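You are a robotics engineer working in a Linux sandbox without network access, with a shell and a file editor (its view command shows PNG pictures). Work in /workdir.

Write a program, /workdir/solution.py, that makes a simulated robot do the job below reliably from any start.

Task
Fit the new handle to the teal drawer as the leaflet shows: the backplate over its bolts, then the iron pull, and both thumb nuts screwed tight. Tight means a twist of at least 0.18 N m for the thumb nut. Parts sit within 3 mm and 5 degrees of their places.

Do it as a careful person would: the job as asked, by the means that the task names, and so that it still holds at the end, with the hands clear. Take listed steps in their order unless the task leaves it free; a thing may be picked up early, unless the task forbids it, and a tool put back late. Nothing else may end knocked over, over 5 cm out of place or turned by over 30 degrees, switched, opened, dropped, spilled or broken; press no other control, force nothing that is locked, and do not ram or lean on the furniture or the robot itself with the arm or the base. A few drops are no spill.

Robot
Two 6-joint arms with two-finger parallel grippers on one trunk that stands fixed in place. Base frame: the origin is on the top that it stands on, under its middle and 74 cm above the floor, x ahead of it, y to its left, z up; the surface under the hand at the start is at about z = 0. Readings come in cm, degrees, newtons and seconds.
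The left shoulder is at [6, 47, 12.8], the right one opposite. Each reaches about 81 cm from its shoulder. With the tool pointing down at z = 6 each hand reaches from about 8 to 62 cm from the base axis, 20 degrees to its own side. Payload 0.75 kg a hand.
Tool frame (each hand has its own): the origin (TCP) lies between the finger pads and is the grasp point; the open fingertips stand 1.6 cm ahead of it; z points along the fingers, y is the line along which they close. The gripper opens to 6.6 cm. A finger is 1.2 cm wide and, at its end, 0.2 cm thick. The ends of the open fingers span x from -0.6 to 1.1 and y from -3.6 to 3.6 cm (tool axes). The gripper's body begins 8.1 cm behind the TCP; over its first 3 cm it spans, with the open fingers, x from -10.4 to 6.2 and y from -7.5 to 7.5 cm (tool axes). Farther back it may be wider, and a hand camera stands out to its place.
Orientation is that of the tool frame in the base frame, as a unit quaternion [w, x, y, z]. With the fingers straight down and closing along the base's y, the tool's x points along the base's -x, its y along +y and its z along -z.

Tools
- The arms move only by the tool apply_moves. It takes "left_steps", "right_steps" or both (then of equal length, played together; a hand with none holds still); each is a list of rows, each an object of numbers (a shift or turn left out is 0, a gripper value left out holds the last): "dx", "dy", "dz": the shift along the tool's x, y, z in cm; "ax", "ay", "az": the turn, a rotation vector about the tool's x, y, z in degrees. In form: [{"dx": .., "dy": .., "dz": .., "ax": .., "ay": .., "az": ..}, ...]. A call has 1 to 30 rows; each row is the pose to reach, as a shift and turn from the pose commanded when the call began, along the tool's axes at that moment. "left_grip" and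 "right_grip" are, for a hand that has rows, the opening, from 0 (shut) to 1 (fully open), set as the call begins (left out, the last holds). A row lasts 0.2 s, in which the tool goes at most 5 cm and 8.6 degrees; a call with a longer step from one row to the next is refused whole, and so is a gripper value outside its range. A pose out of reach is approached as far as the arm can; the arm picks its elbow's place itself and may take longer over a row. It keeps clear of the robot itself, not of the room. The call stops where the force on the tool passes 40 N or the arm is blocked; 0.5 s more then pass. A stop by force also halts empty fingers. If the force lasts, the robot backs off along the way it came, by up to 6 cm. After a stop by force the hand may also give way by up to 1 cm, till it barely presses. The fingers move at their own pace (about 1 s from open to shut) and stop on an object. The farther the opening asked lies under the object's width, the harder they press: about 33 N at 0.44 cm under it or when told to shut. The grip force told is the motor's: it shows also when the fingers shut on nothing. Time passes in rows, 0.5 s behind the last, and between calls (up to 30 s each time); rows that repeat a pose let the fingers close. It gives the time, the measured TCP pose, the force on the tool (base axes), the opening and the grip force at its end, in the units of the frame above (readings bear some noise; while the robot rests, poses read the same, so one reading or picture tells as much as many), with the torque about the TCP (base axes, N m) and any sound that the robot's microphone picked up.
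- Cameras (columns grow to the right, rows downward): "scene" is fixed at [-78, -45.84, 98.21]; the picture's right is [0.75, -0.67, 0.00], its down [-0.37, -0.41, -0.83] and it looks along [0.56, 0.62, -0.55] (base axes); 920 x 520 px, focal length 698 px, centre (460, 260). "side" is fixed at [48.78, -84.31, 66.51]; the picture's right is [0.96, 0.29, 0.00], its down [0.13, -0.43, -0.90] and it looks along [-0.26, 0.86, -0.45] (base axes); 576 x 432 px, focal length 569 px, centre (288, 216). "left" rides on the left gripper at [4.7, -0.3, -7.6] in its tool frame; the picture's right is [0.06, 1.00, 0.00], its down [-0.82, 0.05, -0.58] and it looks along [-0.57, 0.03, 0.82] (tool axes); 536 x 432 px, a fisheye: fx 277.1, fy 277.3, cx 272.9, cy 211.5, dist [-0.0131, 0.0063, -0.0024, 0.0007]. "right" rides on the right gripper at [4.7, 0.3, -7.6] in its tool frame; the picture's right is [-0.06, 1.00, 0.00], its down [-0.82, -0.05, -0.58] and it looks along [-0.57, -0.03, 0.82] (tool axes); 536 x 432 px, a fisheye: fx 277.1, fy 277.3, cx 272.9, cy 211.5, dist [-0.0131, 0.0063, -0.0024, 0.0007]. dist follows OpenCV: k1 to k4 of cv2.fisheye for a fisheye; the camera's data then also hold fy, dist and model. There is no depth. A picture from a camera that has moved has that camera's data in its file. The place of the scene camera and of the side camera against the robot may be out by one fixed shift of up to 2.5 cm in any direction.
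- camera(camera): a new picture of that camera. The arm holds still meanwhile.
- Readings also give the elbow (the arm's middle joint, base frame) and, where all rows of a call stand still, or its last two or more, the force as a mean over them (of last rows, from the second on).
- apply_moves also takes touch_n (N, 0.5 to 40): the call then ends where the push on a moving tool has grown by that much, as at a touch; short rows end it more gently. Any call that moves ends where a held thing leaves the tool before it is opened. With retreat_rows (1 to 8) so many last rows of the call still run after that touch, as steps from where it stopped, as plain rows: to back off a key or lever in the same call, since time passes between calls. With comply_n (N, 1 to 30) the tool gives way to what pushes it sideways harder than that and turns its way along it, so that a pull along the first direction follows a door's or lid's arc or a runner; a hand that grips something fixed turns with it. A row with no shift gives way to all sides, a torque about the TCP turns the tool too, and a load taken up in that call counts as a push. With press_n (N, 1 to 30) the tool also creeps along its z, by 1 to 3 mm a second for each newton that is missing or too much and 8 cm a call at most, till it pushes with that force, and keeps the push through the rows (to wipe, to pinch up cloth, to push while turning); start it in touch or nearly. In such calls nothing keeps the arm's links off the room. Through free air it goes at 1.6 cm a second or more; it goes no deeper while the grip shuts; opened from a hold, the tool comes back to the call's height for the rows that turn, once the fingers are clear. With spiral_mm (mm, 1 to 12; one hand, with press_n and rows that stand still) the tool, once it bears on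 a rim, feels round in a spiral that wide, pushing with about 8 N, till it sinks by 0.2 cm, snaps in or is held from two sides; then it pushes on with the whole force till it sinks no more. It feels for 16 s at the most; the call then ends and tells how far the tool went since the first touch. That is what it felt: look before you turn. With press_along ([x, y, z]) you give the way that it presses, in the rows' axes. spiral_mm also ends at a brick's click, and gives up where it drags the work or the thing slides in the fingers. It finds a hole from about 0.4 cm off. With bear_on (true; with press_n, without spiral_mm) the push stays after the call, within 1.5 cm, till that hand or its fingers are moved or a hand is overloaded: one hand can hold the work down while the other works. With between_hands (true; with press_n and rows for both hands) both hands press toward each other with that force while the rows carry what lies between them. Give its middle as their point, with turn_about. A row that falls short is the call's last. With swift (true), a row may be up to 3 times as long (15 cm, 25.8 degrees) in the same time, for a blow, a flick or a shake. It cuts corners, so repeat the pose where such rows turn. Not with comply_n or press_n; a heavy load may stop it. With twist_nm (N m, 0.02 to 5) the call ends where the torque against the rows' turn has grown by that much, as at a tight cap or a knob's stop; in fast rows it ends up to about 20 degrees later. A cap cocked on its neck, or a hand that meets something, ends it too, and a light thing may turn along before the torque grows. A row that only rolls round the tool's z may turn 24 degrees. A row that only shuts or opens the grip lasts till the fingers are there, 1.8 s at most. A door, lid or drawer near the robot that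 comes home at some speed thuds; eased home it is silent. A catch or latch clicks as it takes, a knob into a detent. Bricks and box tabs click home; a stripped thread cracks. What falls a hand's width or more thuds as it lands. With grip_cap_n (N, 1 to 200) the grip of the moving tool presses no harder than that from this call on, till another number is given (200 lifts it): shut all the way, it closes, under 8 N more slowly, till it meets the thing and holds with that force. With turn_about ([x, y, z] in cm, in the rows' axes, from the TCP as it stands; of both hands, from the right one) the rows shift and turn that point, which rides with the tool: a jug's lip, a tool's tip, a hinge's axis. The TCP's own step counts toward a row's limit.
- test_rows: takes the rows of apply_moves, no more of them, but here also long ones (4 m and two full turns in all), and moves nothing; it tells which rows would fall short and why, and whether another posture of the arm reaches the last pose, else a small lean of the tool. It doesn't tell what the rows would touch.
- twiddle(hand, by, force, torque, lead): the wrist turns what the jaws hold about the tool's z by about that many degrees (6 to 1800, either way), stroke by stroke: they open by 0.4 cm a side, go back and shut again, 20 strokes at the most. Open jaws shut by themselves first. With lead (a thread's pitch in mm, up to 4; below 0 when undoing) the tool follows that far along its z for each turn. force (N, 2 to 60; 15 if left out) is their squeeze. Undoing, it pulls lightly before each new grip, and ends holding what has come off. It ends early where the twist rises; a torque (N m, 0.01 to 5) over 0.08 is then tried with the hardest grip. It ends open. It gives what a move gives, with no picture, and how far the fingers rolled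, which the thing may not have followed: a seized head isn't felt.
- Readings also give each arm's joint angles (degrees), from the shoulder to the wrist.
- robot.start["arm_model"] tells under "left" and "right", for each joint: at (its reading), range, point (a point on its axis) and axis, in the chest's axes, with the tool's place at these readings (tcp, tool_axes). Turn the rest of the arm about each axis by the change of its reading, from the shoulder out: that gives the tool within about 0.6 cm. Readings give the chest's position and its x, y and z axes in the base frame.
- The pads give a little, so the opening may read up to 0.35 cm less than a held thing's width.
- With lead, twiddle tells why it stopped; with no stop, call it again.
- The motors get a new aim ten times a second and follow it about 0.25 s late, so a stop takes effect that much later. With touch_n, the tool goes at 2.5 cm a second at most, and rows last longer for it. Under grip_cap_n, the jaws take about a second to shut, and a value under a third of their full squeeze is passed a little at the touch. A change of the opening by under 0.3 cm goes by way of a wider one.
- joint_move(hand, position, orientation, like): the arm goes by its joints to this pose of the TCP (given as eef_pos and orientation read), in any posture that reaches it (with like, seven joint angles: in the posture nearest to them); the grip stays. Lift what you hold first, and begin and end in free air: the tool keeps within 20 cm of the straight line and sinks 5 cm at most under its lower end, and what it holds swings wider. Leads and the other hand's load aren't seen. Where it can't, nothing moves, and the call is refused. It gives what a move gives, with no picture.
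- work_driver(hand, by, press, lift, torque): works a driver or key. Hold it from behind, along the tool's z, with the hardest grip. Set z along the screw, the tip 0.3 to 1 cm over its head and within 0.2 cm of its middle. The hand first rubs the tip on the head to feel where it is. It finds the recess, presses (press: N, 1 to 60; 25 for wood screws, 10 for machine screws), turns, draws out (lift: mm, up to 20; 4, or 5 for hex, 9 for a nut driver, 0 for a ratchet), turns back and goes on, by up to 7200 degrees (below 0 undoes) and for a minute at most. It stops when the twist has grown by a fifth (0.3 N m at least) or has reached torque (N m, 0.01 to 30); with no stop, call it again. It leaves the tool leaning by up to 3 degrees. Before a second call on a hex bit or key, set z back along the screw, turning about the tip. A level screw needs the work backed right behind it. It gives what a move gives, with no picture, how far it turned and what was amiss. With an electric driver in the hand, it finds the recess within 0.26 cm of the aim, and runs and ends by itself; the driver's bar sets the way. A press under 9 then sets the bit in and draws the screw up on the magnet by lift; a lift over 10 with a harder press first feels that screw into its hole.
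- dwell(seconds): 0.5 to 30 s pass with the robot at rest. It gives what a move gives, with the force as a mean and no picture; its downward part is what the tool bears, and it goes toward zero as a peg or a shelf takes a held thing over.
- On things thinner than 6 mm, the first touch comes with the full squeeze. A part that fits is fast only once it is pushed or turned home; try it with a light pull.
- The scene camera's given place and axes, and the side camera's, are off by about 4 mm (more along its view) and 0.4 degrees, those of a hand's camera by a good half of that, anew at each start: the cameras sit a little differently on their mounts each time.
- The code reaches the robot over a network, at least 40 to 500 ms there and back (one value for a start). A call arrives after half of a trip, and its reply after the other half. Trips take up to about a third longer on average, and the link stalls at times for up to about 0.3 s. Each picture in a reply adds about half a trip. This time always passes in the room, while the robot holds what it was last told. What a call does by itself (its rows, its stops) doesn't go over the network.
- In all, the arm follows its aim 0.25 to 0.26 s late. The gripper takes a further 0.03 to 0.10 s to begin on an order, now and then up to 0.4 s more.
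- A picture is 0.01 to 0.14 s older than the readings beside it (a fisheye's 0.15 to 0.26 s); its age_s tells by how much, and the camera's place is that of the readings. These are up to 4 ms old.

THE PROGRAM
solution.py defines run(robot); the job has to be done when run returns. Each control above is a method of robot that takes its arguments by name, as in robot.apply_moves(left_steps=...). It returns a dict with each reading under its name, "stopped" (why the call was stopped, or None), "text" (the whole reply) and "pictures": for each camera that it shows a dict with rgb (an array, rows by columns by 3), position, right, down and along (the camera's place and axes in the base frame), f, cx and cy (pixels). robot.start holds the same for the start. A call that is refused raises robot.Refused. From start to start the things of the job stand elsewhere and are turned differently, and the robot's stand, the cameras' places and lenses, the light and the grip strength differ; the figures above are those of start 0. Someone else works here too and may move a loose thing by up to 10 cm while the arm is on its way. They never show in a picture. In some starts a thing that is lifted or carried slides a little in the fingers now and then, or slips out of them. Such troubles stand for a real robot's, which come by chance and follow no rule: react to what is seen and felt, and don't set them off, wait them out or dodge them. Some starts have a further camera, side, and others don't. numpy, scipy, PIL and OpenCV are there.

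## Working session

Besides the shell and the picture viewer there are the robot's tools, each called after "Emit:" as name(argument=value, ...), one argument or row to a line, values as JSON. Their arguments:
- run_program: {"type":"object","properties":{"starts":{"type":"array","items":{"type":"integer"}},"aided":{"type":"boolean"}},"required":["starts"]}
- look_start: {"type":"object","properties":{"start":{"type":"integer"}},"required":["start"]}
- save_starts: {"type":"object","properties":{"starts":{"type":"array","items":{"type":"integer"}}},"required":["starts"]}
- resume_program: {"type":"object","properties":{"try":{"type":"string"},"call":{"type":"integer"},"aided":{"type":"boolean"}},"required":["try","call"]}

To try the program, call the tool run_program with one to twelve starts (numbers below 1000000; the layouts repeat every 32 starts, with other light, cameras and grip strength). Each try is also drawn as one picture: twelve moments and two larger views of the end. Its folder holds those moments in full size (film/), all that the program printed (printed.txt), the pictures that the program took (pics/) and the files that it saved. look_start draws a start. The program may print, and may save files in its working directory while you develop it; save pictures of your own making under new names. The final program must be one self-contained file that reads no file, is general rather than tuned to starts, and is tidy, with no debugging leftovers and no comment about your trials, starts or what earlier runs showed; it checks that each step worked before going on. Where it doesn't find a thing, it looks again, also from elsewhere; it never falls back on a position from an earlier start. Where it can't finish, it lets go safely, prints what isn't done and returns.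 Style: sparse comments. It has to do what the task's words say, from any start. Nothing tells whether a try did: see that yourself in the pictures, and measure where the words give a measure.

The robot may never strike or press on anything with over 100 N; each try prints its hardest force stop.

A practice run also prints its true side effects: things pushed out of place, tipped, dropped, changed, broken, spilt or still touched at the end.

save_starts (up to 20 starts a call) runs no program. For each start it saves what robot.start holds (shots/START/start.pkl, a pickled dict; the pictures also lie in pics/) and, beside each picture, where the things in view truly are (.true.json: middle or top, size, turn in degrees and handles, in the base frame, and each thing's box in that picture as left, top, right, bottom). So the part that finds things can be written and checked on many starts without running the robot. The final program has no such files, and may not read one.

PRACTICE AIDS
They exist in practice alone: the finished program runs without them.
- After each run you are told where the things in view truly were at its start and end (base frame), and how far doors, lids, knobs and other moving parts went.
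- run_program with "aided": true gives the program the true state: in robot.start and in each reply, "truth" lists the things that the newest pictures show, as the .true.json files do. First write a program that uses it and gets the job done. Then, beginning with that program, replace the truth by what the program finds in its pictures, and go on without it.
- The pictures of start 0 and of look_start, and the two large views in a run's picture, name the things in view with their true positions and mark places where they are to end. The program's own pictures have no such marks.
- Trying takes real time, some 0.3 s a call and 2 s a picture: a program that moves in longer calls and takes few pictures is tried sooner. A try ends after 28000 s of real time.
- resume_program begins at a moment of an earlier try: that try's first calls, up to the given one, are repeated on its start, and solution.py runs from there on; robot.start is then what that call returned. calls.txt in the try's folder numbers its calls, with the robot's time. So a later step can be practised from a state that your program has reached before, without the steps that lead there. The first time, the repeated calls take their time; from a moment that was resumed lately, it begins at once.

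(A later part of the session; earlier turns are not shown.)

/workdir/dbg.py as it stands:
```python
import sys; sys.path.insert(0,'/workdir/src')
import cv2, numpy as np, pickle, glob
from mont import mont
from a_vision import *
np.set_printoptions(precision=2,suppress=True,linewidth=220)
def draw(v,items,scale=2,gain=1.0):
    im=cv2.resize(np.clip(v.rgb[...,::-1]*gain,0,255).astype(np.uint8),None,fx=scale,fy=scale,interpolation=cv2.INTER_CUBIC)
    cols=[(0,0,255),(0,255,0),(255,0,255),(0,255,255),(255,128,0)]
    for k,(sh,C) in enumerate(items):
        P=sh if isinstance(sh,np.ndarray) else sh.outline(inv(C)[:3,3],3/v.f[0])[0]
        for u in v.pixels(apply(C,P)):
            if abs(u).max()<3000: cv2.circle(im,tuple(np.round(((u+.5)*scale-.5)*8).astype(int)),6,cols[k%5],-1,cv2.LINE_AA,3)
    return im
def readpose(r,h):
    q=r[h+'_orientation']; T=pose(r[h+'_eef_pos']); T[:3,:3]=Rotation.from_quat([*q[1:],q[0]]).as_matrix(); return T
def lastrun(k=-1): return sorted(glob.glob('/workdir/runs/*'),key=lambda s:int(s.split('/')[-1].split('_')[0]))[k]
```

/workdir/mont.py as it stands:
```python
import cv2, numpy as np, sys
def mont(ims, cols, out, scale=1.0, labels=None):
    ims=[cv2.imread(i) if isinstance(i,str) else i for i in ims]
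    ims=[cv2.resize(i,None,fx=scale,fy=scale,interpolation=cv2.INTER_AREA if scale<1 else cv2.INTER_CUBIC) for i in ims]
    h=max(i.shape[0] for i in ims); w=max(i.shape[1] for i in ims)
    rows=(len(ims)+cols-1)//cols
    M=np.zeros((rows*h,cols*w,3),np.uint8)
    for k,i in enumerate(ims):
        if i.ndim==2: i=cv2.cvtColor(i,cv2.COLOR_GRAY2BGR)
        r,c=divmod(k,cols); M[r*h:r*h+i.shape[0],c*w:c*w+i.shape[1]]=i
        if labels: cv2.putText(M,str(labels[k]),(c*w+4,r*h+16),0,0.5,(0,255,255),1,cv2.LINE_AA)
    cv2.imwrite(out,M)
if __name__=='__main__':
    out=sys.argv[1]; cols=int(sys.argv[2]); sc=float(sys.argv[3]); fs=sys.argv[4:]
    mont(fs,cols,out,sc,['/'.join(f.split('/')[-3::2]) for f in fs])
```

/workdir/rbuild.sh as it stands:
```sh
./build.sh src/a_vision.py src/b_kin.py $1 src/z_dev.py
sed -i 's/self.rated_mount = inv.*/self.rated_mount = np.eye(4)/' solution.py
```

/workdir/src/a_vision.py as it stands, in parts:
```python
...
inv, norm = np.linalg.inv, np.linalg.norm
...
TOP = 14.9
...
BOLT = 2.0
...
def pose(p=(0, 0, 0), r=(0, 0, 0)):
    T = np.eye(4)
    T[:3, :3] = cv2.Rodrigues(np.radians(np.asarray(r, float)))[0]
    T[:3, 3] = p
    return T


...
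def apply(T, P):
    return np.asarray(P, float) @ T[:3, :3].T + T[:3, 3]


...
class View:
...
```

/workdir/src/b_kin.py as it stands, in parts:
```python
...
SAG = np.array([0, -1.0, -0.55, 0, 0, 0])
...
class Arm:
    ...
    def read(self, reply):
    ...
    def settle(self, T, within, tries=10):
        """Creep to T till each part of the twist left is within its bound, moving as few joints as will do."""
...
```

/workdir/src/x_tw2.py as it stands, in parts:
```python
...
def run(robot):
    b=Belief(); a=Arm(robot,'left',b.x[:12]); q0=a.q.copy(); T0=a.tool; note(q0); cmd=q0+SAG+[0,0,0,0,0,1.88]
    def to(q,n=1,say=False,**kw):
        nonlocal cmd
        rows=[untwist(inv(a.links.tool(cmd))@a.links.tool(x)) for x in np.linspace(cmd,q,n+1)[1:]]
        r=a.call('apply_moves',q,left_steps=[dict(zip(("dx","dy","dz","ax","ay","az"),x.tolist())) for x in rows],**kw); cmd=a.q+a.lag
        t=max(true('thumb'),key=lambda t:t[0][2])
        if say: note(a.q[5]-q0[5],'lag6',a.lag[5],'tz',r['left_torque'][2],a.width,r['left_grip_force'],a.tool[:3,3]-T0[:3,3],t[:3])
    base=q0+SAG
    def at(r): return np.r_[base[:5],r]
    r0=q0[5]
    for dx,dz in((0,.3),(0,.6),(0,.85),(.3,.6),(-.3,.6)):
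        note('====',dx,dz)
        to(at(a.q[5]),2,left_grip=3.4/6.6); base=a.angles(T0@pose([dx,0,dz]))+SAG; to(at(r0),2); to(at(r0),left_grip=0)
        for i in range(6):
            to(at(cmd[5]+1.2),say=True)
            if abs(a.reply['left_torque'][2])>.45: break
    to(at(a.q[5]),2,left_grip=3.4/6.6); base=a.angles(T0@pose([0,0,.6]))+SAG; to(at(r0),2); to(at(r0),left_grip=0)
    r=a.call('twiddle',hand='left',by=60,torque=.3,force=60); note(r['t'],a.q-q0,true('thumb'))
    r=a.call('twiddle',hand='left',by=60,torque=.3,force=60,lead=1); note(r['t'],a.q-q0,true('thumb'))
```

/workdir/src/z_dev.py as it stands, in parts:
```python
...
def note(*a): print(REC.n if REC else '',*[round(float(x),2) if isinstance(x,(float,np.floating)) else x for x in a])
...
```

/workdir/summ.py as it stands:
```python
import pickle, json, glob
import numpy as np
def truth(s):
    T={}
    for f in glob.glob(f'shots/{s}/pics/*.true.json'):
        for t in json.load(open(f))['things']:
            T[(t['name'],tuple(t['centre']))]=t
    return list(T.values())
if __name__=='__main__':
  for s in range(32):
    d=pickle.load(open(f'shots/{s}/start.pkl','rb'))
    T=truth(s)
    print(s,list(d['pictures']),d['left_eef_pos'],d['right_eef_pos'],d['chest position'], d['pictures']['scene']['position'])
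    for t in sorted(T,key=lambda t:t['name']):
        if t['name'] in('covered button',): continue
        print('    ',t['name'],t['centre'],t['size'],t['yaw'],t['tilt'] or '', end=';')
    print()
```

```bash
cd /workdir && tail -3 runs/013*/calls.txt; cat runs/014*/printed.txt | head -50 | cut -c1-250
```

```text
159 240.5 s apply_moves
160 241.4 s apply_moves
161 242.3 s apply_moves
0 [ 10.55  21.6  104.29  -2.5   55.   -23.55]
0 ==== 0 0.3
4 -0.52 lag6 1.72 tz 0.0 0.0 24.6 [ 0.11 -0.07 -0.06] ([24.9, -7.3, 0.8], -9.0, 0)
5 0.2 lag6 2.2 tz 0.05 0.0 25.1 [ 0.11 -0.04 -0.1 ] ([24.9, -7.3, 0.8], -9.0, 0)
6 1.8 lag6 1.8 tz 0.02 0.0 24.9 [-0.01 -0.09 -0.07] ([24.9, -7.3, 0.8], -9.0, 0)
7 2.9 lag6 1.9 tz -0.03 0.0 24.7 [ 0.01 -0.1  -0.06] ([24.9, -7.3, 0.8], -9.0, 0)
8 3.5 lag6 2.5 tz 0.03 0.0 24.8 [-0.   -0.06 -0.06] ([24.9, -7.3, 0.8], -9.0, 0)
9 4.79 lag6 2.41 tz 0.03 0.0 25.1 [ 0.01 -0.02 -0.07] ([24.9, -7.3, 0.8], -9.0, 0)
9 ==== 0 0.6
13 -0.99 lag6 2.19 tz 0.09 0.0 25.9 [ 0.12 -0.07 -0.07] ([24.9, -7.3, 0.8], -9.0, 0)
14 0.19 lag6 2.21 tz 0.04 0.0 25.9 [ 0.11 -0.07 -0.07] ([24.9, -7.3, 0.8], -9.0, 0)
15 1.39 lag6 2.21 tz 0.07 0.0 26.0 [ 0.11 -0.06 -0.07] ([24.9, -7.3, 0.8], -9.0, 0)
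16 2.89 lag6 1.91 tz -0.04 0.0 26.1 [ 0.16 -0.09 -0.08] ([24.9, -7.3, 0.8], -9.0, 0)
17 3.99 lag6 2.01 tz 0.07 0.0 26.3 [ 0.15 -0.08 -0.09] ([24.9, -7.3, 0.8], -9.0, 0)
18 5.09 lag6 2.11 tz 0.07 0.0 25.9 [ 0.14 -0.07 -0.1 ] ([24.9, -7.3, 0.8], -9.0, 0)
18 ==== 0 0.85
22 -1.49 lag6 2.69 tz 0.05 0.0 25.8 [ 0.19 -0.03 -0.22] ([24.9, -7.3, 0.8], -9.0, 0)
23 -0.11 lag6 2.51 tz 0.07 0.0 25.6 [ 0.17 -0.03 -0.23] ([24.9, -7.3, 0.8], -9.0, 0)
24 1.09 lag6 2.51 tz 0.09 0.0 25.3 [ 0.16 -0.03 -0.24] ([24.9, -7.3, 0.8], -9.0, 0)
25 2.3 lag6 2.5 tz 0.06 0.0 26.5 [ 0.15 -0.03 -0.25] ([24.9, -7.3, 0.8], -9.0, 0)
26 3.5 lag6 2.5 tz 0.05 0.0 25.3 [ 0.15 -0.03 -0.26] ([24.9, -7.3, 0.8], -9.0, 0)
27 4.7 lag6 2.5 tz 0.06 0.0 25.5 [ 0.14 -0.03 -0.25] ([24.9, -7.3, 0.8], -9.0, 0)
27 ==== 0.3 0.6
31 -1.11 lag6 2.31 tz 0.07 0.0 25.3 [-0.29 -0.16 -0.41] ([24.9, -7.3, 0.8], -9.0, 0)
32 -0.22 lag6 2.62 tz 0.04 0.0 25.8 [-0.28 -0.23 -0.4 ] ([24.9, -7.3, 0.8], -9.0, 0)
33 1.89 lag6 1.71 tz -0.02 0.0 26.0 [-0.21 -0.36 -0.39] ([24.9, -7.3, 0.8], -9.0, 0)
34 2.4 lag6 2.4 tz 0.02 0.0 26.0 [-0.24 -0.27 -0.41] ([24.9, -7.3, 0.8], -9.0, 0)
35 3.51 lag6 2.49 tz 0.03 0.0 26.2 [-0.25 -0.23 -0.41] ([24.9, -7.3, 0.8], -9.0, 0)
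36 5.0 lag6 2.2 tz -0.01 0.0 25.9 [-0.29 -0.28 -0.4 ] ([24.9, -7.3, 0.8], -9.0, 0)
36 ==== -0.3 0.6
40 -1.01 lag6 2.21 tz 0.03 0.0 26.0 [ 0.17  0.01 -0.17] ([24.9, -7.3, 0.8], -9.0, 0)
41 0.28 lag6 2.12 tz 0.04 0.0 25.7 [ 0.29  0.05 -0.19] ([24.9, -7.3, 0.8], -9.0, 0)
42 1.69 lag6 1.91 tz 0.06 0.0 25.9 [ 0.22  0.04 -0.19] ([24.9, -7.3, 0.8], -9.0, 0)
43 2.9 lag6 1.9 tz -0.01 0.0 25.9 [ 0.21  0.01 -0.18] ([24.9, -7.3, 0.8], -9.0, 0)
44 3.9 lag6 2.1 tz -0.04 0.0 26.2 [ 0.2   0.09 -0.17] ([24.9, -7.3, 0.8], -9.0, 0)
45 5.3 lag6 1.9 tz 0.0 0.0 25.5 [ 0.21  0.02 -0.17] ([24.9, -7.3, 0.8], -9.0, 0)
49   ! twiddle fingers rolled: 0.0 | strokes: 0 | stopped: the jaws are shut, and hold nothing
49 119.1 [ 0.13  0.22  0.42 -0.49 -0.99 -1.52] [([24.9, -7.3, 0.8], -9.0, 0, [0.0, 1.6]), ([38.1, 22.5, 0.8], -81.0, 0, [0.0, 1.6])]
50   ! twiddle fingers rolled: 0.0 | strokes: 0 | stopped: the jaws are shut, and hold nothing
50 121.3 [ 0.11  0.21  0.45 -0.5  -1.03 -1.52] [([24.9, -7.3, 0.8], -9.0, 0, [0.0, 1.6]), ([38.1, 22.5, 0.8], -81.0, 0, [0.0, 1.6])]
cpu 0
                                                                                                                                                                                                                                                          
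```

Emit:
resume_program(
  try="013_start47",
  call=161,
  aided=true,
)

```text
start 47: the program ran to its end; ended at 320 s after 50 calls; force stops 0; side effects: none; picture: runs/015_start47/film.png
truly, at the start (base frame, cm): painted drawer middle [24.6, 5.4, 8.5], turned -174.0 degrees; enamel backplate middle [34.0, 34.0, 1.6], turned 7.0 degrees; iron pull middle [40.9, 52.9, 2.0], turned 32.0 degrees; thumb nut middle [24.9, -7.3, 0.8], turned -9.0 degrees; thumb nut middle [38.1, 22.5, 0.8], turned -81.0 degrees; wooden rest middle [34.0, 34.0, 0.7], turned -83.0 degrees; padded ottoman lid middle [34.5, -55.0, 2.5], turned -90.0 degrees; covered button middle [31.7, -27.3, 2.1], turned 90.0 degrees; covered button middle [26.1, -27.3, 2.1], turned 90.0 degrees; covered button middle [37.3, -27.3, 2.1], turned 90.0 degrees; leaflet middle [59.7, 20.8, 13.3], turned -83.0 degrees; button block middle [34.5, -24.5, 1.1], turned -90.0 degrees; covered button middle [31.7, -21.7, 2.1], turned 90.0 degrees; covered button middle [26.1, -21.7, 2.1], turned 90.0 degrees; covered button middle [37.3, -21.7, 2.1], turned 90.0 degrees; leaflet middle [61.9, -55.0, 13.3], turned -90.0 degrees
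truly, at the end (base frame, cm): painted drawer middle [24.5, 5.6, 8.5], turned -175.0 degrees; enamel backplate middle [24.5, 5.5, 15.2], turned 5.0 degrees; iron pull middle [35.2, 55.8, 2.0], turned 27.0 degrees; thumb nut middle [24.9, -7.3, 0.8], turned -9.0 degrees; thumb nut middle [16.5, 5.0, 16.7], turned -166.0 degrees; padded ottoman lid middle [34.5, -55.0, 2.5], turned -90.0 degrees; covered button middle [26.1, -21.7, 2.1], turned 90.0 degrees; covered button middle [31.7, -21.7, 2.1], turned 90.0 degrees; covered button middle [31.7, -27.3, 2.1], turned 90.0 degrees; covered button middle [26.1, -27.3, 2.1], turned 90.0 degrees; covered button middle [37.3, -27.3, 2.1], turned 90.0 degrees; covered button middle [37.3, -21.7, 2.1], turned 90.0 degrees; button block middle [34.5, -24.5, 1.1], turned -90.0 degrees; wooden rest middle [34.0, 34.0, 0.7], turned -83.0 degrees; leaflet middle [61.9, -55.0, 13.3], turned -90.0 degrees; covered button middle [42.9, -21.7, 2.1], turned 90.0 degrees
 [ 0.22 -0.04  0.44] ([16.5, 4.9, 16.7], -155.0, 0)
42 1.41 lag6 2.19 tz 0.18 2.48 32.9 [ 0.22 -0.05  0.44] ([16.5, 4.9, 16.7], -155.0, 0)
43 2.91 lag6 1.89 tz 0.12 2.48 33.1 [ 0.22 -0.07  0.44] ([16.5, 4.9, 16.7], -155.0, 0)
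44 3.88 lag6 2.12 tz 0.23 2.48 32.5 [ 0.22 -0.08  0.44] ([16.5, 4.9, 16.7], -155.0, 0)
45 4.7 lag6 2.5 tz 0.19 2.48 32.9 [ 0.22 -0.1   0.43] ([16.5, 4.9, 16.7], -155.0, 0)
49   ! twiddle fingers rolled: 7.0 | strokes: 2 | stopped: the twist at the wrist rose to the torque asked for
49 305.2 [ 0.18 -0.69  0.37 -0.21 -0.96 22.4 ] [([24.9, -7.3, 0.8], -9.0, 0, [0.0, 1.6]), ([16.5, 5.0, 16.7], -166.0, 0, [15.9, 17.5])]
50   ! twiddle fingers rolled: 10.0 | strokes: 2 | stopped: the twist at the wrist rose to the torque asked for
50 320.1 [ 0.07 -0.7   0.34 -0.61 -0.69 44.11] [([24.9, -7.3, 0.8], -9.0, 0, [0.0, 1.6]), ([16.5, 5.0, 16.7], -166.0, 0, [15.9, 17.5])]
cpu 0
```

```bash
cd /workdir && cat runs/015*/printed.txt | head -30 | cut -c1-200
```

```text
0 [-74.01  25.84  67.93  -3.39  86.48 -29.35]
0 ==== 0 0.3
4 -0.49 lag6 1.69 tz 0.14 2.48 33.6 [ 0.14 -0.12  0.08] ([16.6, 4.7, 16.7], -151.0, 0)
5 0.1 lag6 2.3 tz 0.17 2.48 33.0 [ 0.14 -0.12  0.08] ([16.6, 4.7, 16.7], -151.0, 0)
6 1.19 lag6 2.41 tz 0.17 2.48 33.2 [ 0.14 -0.12  0.08] ([16.6, 4.7, 16.7], -152.0, 0)
7 2.79 lag6 2.01 tz 0.2 2.48 33.0 [ 0.14 -0.13  0.08] ([16.6, 4.7, 16.7], -153.0, 0)
8 3.98 lag6 2.02 tz 0.18 2.48 33.2 [0.1  0.02 0.08] ([16.6, 4.9, 16.7], -154.0, 0)
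9 4.81 lag6 2.39 tz 0.19 2.48 33.2 [0.1  0.02 0.08] ([16.6, 4.9, 16.7], -155.0, 0)
9 ==== 0 0.6
13 -0.69 lag6 1.89 tz 0.19 2.48 32.3 [ 0.19 -0.1   0.05] ([16.6, 4.9, 16.7], -155.0, 0)
14 0.18 lag6 2.22 tz 0.23 2.48 33.5 [ 0.18 -0.1   0.05] ([16.6, 4.9, 16.7], -155.0, 0)
15 1.4 lag6 2.2 tz 0.2 2.48 32.6 [ 0.17 -0.11  0.05] ([16.6, 4.9, 16.7], -155.0, 0)
16 2.8 lag6 2.0 tz 0.2 2.48 33.2 [ 0.18 -0.13  0.05] ([16.6, 4.9, 16.7], -155.0, 0)
17 3.87 lag6 2.13 tz 0.23 2.48 32.9 [ 0.17 -0.13  0.05] ([16.6, 4.9, 16.7], -155.0, 0)
18 4.7 lag6 2.5 tz 0.27 2.48 32.9 [ 0.16 -0.12  0.05] ([16.6, 4.9, 16.7], -155.0, 0)
18 ==== 0 0.85
22 -0.59 lag6 1.79 tz 0.12 2.48 33.3 [ 0.22 -0.15  0.04] ([16.6, 4.8, 16.7], -155.0, 0)
23 0.29 lag6 2.11 tz 0.2 2.48 33.1 [ 0.23 -0.16  0.04] ([16.6, 4.8, 16.7], -155.0, 0)
24 1.29 lag6 2.31 tz 0.16 2.48 32.3 [ 0.23 -0.17  0.03] ([16.6, 4.8, 16.7], -155.0, 0)
25 2.79 lag6 2.01 tz 0.17 2.48 33.1 [ 0.22 -0.18  0.03] ([16.6, 4.8, 16.7], -155.0, 0)
26 3.81 lag6 2.19 tz 0.22 2.48 33.7 [ 0.21 -0.17  0.03] ([16.6, 4.8, 16.7], -155.0, 0)
27 4.7 lag6 2.5 tz 0.19 2.48 33.8 [ 0.2  -0.18  0.03] ([16.6, 4.8, 16.7], -155.0, 0)
27 ==== 0.3 0.6
31 -0.59 lag6 1.79 tz 0.09 2.48 33.3 [ 0.02  0.07 -0.09] ([16.6, 4.8, 16.7], -155.0, 0)
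32 0.4 lag6 2.0 tz 0.16 2.48 33.3 [ 0.01  0.07 -0.08] ([16.6, 4.8, 16.7], -155.0, 0)
33 1.7 lag6 1.9 tz 0.2 2.48 33.2 [ 0.01  0.08 -0.08] ([16.6, 4.8, 16.7], -155.0, 0)
34 2.8 lag6 2.0 tz 0.2 2.48 32.8 [-0.01  0.09 -0.08] ([16.6, 4.8, 16.7], -155.0, 0)
35 3.99 lag6 2.01 tz 0.18 2.48 33.2 [-0.02  0.2  -0.11] ([16.5, 5.0, 16.7], -155.0, 0)
36 4.71 lag6 2.49 tz 0.25 2.48 32.5 [-0.02  0.19 -0.11] ([16.5, 5.0, 16.7], -155.0, 0)
36 ==== -0.3 0.6
```

```bash
cd /workdir
python3 - <<'E'
s=open('/workdir/src/x_tw2.py').read()
s=s[:s.index("    for dx,dz in")]
s+='''    for dx,dz in((0,.4),(0,.8)):
        note('====',dx,dz)
        to(at(a.q[5]),2,left_grip=3.4/6.6); a.settle(T0@pose([dx,0,dz]),[.08,.08,.08,1,1,2]); cmd=a.q+a.lag; base=a.q+SAG; to(at(r0),left_grip=0)
        for i in range(6):
            to(at(cmd[5]+1.5),say=True)
            if abs(a.reply['left_torque'][2])>.5: break
    for tw,step in((.2,2),(.25,4),(.3,4),(.3,8),(.4,8),(.5,12),(.6,20)):
        note('== fast',tw,step)
        to(at(a.q[5]),1,left_grip=3.4/6.6); to(at(r0),8); to(at(r0),left_grip=0); to(at(r0+8*step),8,True,twist_nm=tw)
'''
open('/workdir/src/x_tw3.py','w').write(s)
E
bash rbuild.sh src/x_tw3.py
```

```text
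(no output)
```

Emit:
resume_program(
  try="013_start47",
  call=161,
  aided=true,
)

```text
start 47: the program ran to its end; ended at 329 s after 62 calls; force stops 0; side effects: dp nut1 is still touched; picture: runs/016_start47/film.png
truly, at the start (base frame, cm): painted drawer middle [24.6, 5.4, 8.5], turned -174.0 degrees; enamel backplate middle [34.0, 34.0, 1.6], turned 7.0 degrees; iron pull middle [40.9, 52.9, 2.0], turned 32.0 degrees; thumb nut middle [24.9, -7.3, 0.8], turned -9.0 degrees; thumb nut middle [38.1, 22.5, 0.8], turned -81.0 degrees; wooden rest middle [34.0, 34.0, 0.7], turned -83.0 degrees; padded ottoman lid middle [34.5, -55.0, 2.5], turned -90.0 degrees; covered button middle [31.7, -27.3, 2.1], turned 90.0 degrees; covered button middle [26.1, -27.3, 2.1], turned 90.0 degrees; covered button middle [37.3, -27.3, 2.1], turned 90.0 degrees; leaflet middle [59.7, 20.8, 13.3], turned -83.0 degrees; button block middle [34.5, -24.5, 1.1], turned -90.0 degrees; covered button middle [31.7, -21.7, 2.1], turned 90.0 degrees; covered button middle [26.1, -21.7, 2.1], turned 90.0 degrees; covered button middle [37.3, -21.7, 2.1], turned 90.0 degrees; leaflet middle [61.9, -55.0, 13.3], turned -90.0 degrees
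truly, at the end (base frame, cm): painted drawer middle [24.6, 5.4, 8.5], turned -175.0 degrees; enamel backplate middle [24.6, 5.3, 15.2], turned 5.0 degrees; iron pull middle [35.2, 55.8, 2.0], turned 27.0 degrees; thumb nut middle [24.9, -7.3, 0.8], turned -9.0 degrees; thumb nut middle [16.6, 4.7, 16.7], turned -165.0 degrees; padded ottoman lid middle [34.5, -55.0, 2.5], turned -90.0 degrees; covered button middle [26.1, -21.7, 2.1], turned 90.0 degrees; covered button middle [31.7, -21.7, 2.1], turned 90.0 degrees; covered button middle [31.7, -27.3, 2.1], turned 90.0 degrees; covered button middle [26.1, -27.3, 2.1], turned 90.0 degrees; covered button middle [37.3, -27.3, 2.1], turned 90.0 degrees; covered button middle [37.3, -21.7, 2.1], turned 90.0 degrees; button block middle [34.5, -24.5, 1.1], turned -90.0 degrees; wooden rest middle [34.0, 34.0, 0.7], turned -83.0 degrees; leaflet middle [61.9, -55.0, 13.3], turned -90.0 degrees; covered button middle [42.9, -21.7, 2.1], turned 90.0 degrees
 now the measured one
42 18.8 lag6 0.0 tz -0.19 2.48 33.2 [ 0.09 -0.16 -0.11] ([16.6, 4.9, 16.7], -165.0, 0)
42 == fast 0.3 4
46   ! apply_moves stopped in row 3 (left hand): the torque grew by the amount asked; the commanded pose is now the measured one
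46 1.58 lag6 0.0 tz -0.2 2.48 32.8 [ 0.13 -0.09 -0.07] ([16.6, 4.9, 16.7], -165.0, 0)
46 == fast 0.3 8
50   ! apply_moves stopped in row 5 (left hand): the torque grew by the amount asked; the commanded pose is now the measured one
50 21.19 lag6 0.0 tz -0.19 2.48 33.6 [ 0.03 -0.08  0.  ] ([16.6, 4.8, 16.7], -165.0, 0)
50 == fast 0.4 8
54 61.21 lag6 2.79 tz 0.31 2.48 32.9 [-0.14 -0.13  0.1 ] ([16.6, 4.8, 16.7], -165.0, 0)
54 == fast 0.5 12
58 92.88 lag6 3.12 tz 0.33 2.48 32.7 [-0.37 -0.18  0.17] ([16.6, 4.7, 16.7], -165.0, 0)
58 == fast 0.6 20
62 156.18 lag6 3.82 tz 0.41 2.48 32.9 [ 0.07 -0.02  0.17] ([16.6, 4.7, 16.7], -165.0, 0)
cpu 0
```

```bash
cd /workdir && cat runs/016*/printed.txt | head -18 | cut -c1-200
```

```text
0 [-74.01  25.84  67.93  -3.39  86.48 -29.35]
0 ==== 0 0.4
11 -0.6 lag6 2.1 tz 0.12 2.48 33.0 [ 0.   -0.01 -0.33] ([16.6, 4.8, 16.7], -151.0, 0)
12 0.71 lag6 2.29 tz 0.2 2.48 32.8 [ 0.   -0.01 -0.33] ([16.6, 4.8, 16.7], -152.0, 0)
13 2.21 lag6 2.29 tz 0.2 2.48 33.0 [ 0.   -0.01 -0.32] ([16.6, 4.8, 16.7], -153.0, 0)
14 3.79 lag6 2.21 tz 0.23 2.48 32.7 [ 0.   -0.01 -0.32] ([16.6, 4.8, 16.7], -154.0, 0)
15 4.79 lag6 2.71 tz 0.27 2.48 32.8 [ 0.   -0.01 -0.32] ([16.6, 4.8, 16.7], -155.0, 0)
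16 6.3 lag6 2.7 tz 0.28 2.48 33.5 [ 0.01 -0.01 -0.31] ([16.6, 4.8, 16.7], -156.0, 0)
16 ==== 0 0.8
29 0.01 lag6 1.49 tz 0.1 2.45 33.2 [ 0.06  0.   -0.61] ([16.6, 4.8, 16.7], -156.0, 0)
30 0.59 lag6 2.41 tz 0.24 2.45 32.8 [ 0.06 -0.   -0.61] ([16.6, 4.8, 16.7], -156.0, 0)
31 2.1 lag6 2.4 tz 0.25 2.45 33.1 [ 0.07 -0.02 -0.62] ([16.6, 4.8, 16.7], -156.0, 0)
32 3.59 lag6 2.41 tz 0.17 2.45 33.2 [ 0.04  0.13 -0.61] ([16.6, 5.0, 16.7], -157.0, 0)
33 5.1 lag6 2.4 tz 0.26 2.45 33.2 [ 0.03  0.07 -0.6 ] ([16.6, 4.9, 16.7], -157.0, 0)
34 6.4 lag6 2.6 tz 0.22 2.45 33.2 [ 0.05  0.07 -0.62] ([16.6, 4.9, 16.7], -157.0, 0)
34 == fast 0.2 2
38   ! apply_moves stopped in row 6 (left hand): the torque grew by the amount asked; the commanded pose is now the measured one
38 7.7 lag6 0.0 tz -0.05 2.48 33.1 [ 0.12 -0.09 -0.32] ([16.6, 4.9, 16.7], -157.0, 0)
```

```bash
cd /workdir && python3 -c "
import pickle
L=pickle.load(open('runs/016_start47/log.pkl','rb'))
for i in range(34,63):
    n,kw,r=L[i]
    t=max([t for t in r['truth'] if 'thumb' in t['name']],key=lambda t:t['centre'][2])
    print(i,r['t'],'az',round(kw['left_steps'][-1]['az'],1),kw.get('twist_nm',''),'j6',r['left_joint angles'][6],r['left_torque'],r['left_wrist_force'],r['left_gripper_width'],t['yaw'])
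print(t); print([t for t in r['truth'] if 'drawer' in t['name']])
"
```

```text
34 275.1 az 1.5  j6 22.9 [0.14, 0.11, 0.22] [0.1, -1.5, -2.0] 2.45 -157.0
35 276.6 az -2.6  j6 23.2 [0.02, -0.04, -0.04] [0.7, -1.3, -4.3] 3.36 -157.0
36 278.9 az -6.4  j6 29.9 [0.17, 0.18, -0.04] [2.5, -7.8, -0.3] 3.36 -157.0
37 279.9 az 0.0  j6 30.0 [0.16, 0.1, 0.0] [3.1, -6.6, 0.4] 2.48 -157.0
38 282.4 az 16.0 0.2 j6 21.6 [0.2, 0.06, -0.05] [1.2, -1.8, 2.9] 2.48 -157.0
39 283.8 az 0.0  j6 22.0 [-0.17, -0.11, -0.05] [-0.1, 0.7, -4.2] 3.39 -158.0
40 286.1 az -7.7  j6 29.7 [0.17, 0.11, -0.04] [2.6, -7.3, -0.4] 3.39 -158.0
41 287.2 az 0.0  j6 29.8 [0.0, 0.09, 0.01] [3.2, -5.8, -0.6] 2.48 -157.0
42 290.4 az 32.0 0.25 j6 10.5 [0.2, 0.06, -0.19] [1.4, -4.9, 2.3] 2.48 -165.0
43 291.8 az 0.1  j6 11.7 [-0.16, 0.02, 0.02] [1.3, -0.9, -3.1] 3.39 -165.0
44 294.2 az -18.8  j6 30.4 [-0.03, 0.06, -0.01] [3.0, -8.7, 0.8] 3.39 -165.0
45 295.3 az 0.0  j6 30.4 [-0.05, 0.03, -0.04] [1.7, -1.0, 1.0] 2.48 -165.0
46 296.6 az 32.0 0.3 j6 27.7 [0.2, 0.05, -0.2] [1.5, -3.0, 3.6] 2.48 -165.0
47 298.0 az 0.1  j6 28.8 [0.22, 0.01, -0.03] [1.5, -8.3, 0.7] 3.39 -165.0
48 300.3 az -1.6  j6 30.3 [-0.24, -0.01, -0.03] [-0.6, 2.4, -3.6] 3.39 -165.0
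49 301.4 az 0.0  j6 30.3 [0.19, 0.1, -0.01] [1.6, -3.5, 0.2] 2.48 -165.0
50 303.4 az 64.0 0.3 j6 8.1 [0.2, 0.07, -0.19] [1.3, -2.6, 1.1] 2.48 -165.0
51 304.8 az 0.1  j6 9.1 [-0.19, 0.02, 0.0] [-0.6, 1.2, -3.9] 3.39 -165.0
52 307.1 az -21.2  j6 30.1 [-0.1, 0.05, 0.0] [1.3, -1.8, -0.2] 3.39 -165.0
53 308.2 az 0.0  j6 30.1 [0.02, 0.06, -0.02] [0.5, -2.6, 0.1] 2.48 -165.0
54 311.7 az 64.0 0.4 j6 -31.9 [-0.22, 0.07, 0.31] [-1.2, 2.7, 0.0] 2.48 -165.0
55 313.1 az -2.8  j6 -31.3 [-0.13, -0.05, 0.0] [0.7, -0.7, -1.0] 3.39 -165.0
56 315.4 az -61.2  j6 30.2 [-0.15, -0.13, -0.01] [-0.4, 2.6, -3.8] 3.39 -165.0
57 316.5 az 0.0  j6 30.2 [0.17, -0.01, 0.01] [1.6, -3.2, 0.2] 2.48 -165.0
58 319.7 az 96.0 0.5 j6 -63.6 [-0.13, 0.01, 0.33] [-1.2, -2.9, 0.1] 2.48 -165.0
59 321.2 az -3.1  j6 -62.9 [0.03, 0.05, -0.02] [0.0, -0.7, -0.2] 3.39 -165.0
60 323.6 az -92.9  j6 30.0 [0.02, 0.05, 0.0] [1.2, -5.4, 1.4] 3.39 -165.0
61 324.7 az 0.0  j6 30.0 [-0.01, 0.12, -0.05] [1.4, -2.0, 0.2] 2.48 -165.0
62 328.6 az 160.0 0.6 j6 -126.9 [0.27, 0.11, 0.41] [1.3, -4.1, 1.1] 2.48 -165.0
{'name': 'thumb nut', 'centre': [16.6, 4.7, 16.7], 'size': [2.6, 2.6, 1.6], 'yaw': -165.0, 'tilt': 0, 'foot_top_z': [15.9, 17.5]}
[{'name': 'painted drawer', 'centre': [24.6, 5.4, 8.5], 'size': [32.0, 11.2, 16.9], 'yaw': -175.0, 'tilt': 0, 'foot_top_z': [0.0, 16.9]}]
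```

```bash
cd /workdir
cat > t14.py <<'E'
from dbg import *
from summ import truth
def edges(c,h,r=(0,0,0)):
    P=[]
    for ax in range(3):
        for a in(-1,1):
            for b in(-1,1):
                p=np.zeros((40,3)); p[:,ax]=np.linspace(-1,1,40); p[:,(ax+1)%3]=a; p[:,(ax+2)%3]=b; P.append(p)
    return apply(pose(c,r),np.vstack(P)*h)
ims=[]
for s,cam in((0,'side'),(5,'scene'),(9,'scene'),(20,'scene')):
    d=pickle.load(open(f'shots/{s}/start.pkl','rb')); v=View(d['pictures'][cam]); C=inv(v.T)
    it=[(edges((50,98,11),(21,30,11)),C),(edges((0,0,40),(2.5,2.5,40)),C),(np.vstack([edges((4,y,1.5),(9,9,1.5)) for y in(47,-47)]+[edges((4,y,8),(5.5,5.5,8)) for y in(47,-47)]),C)]
    for t in truth(s):
        if t['name']=='leaflet': it.append((edges((0,0,16.1),(.1,21,16.1)),C@pose([*t['centre'][:2],0],(0,0,t['yaw']+90))@pose((-9.6,0,0),(0,35,0))))
    ims.append(cv2.resize(draw(v,it,1,1.3),(800,470)))
mont(ims,2,'v/a.png',1)
E
python3 t14.py
```

```text
(no output)
```

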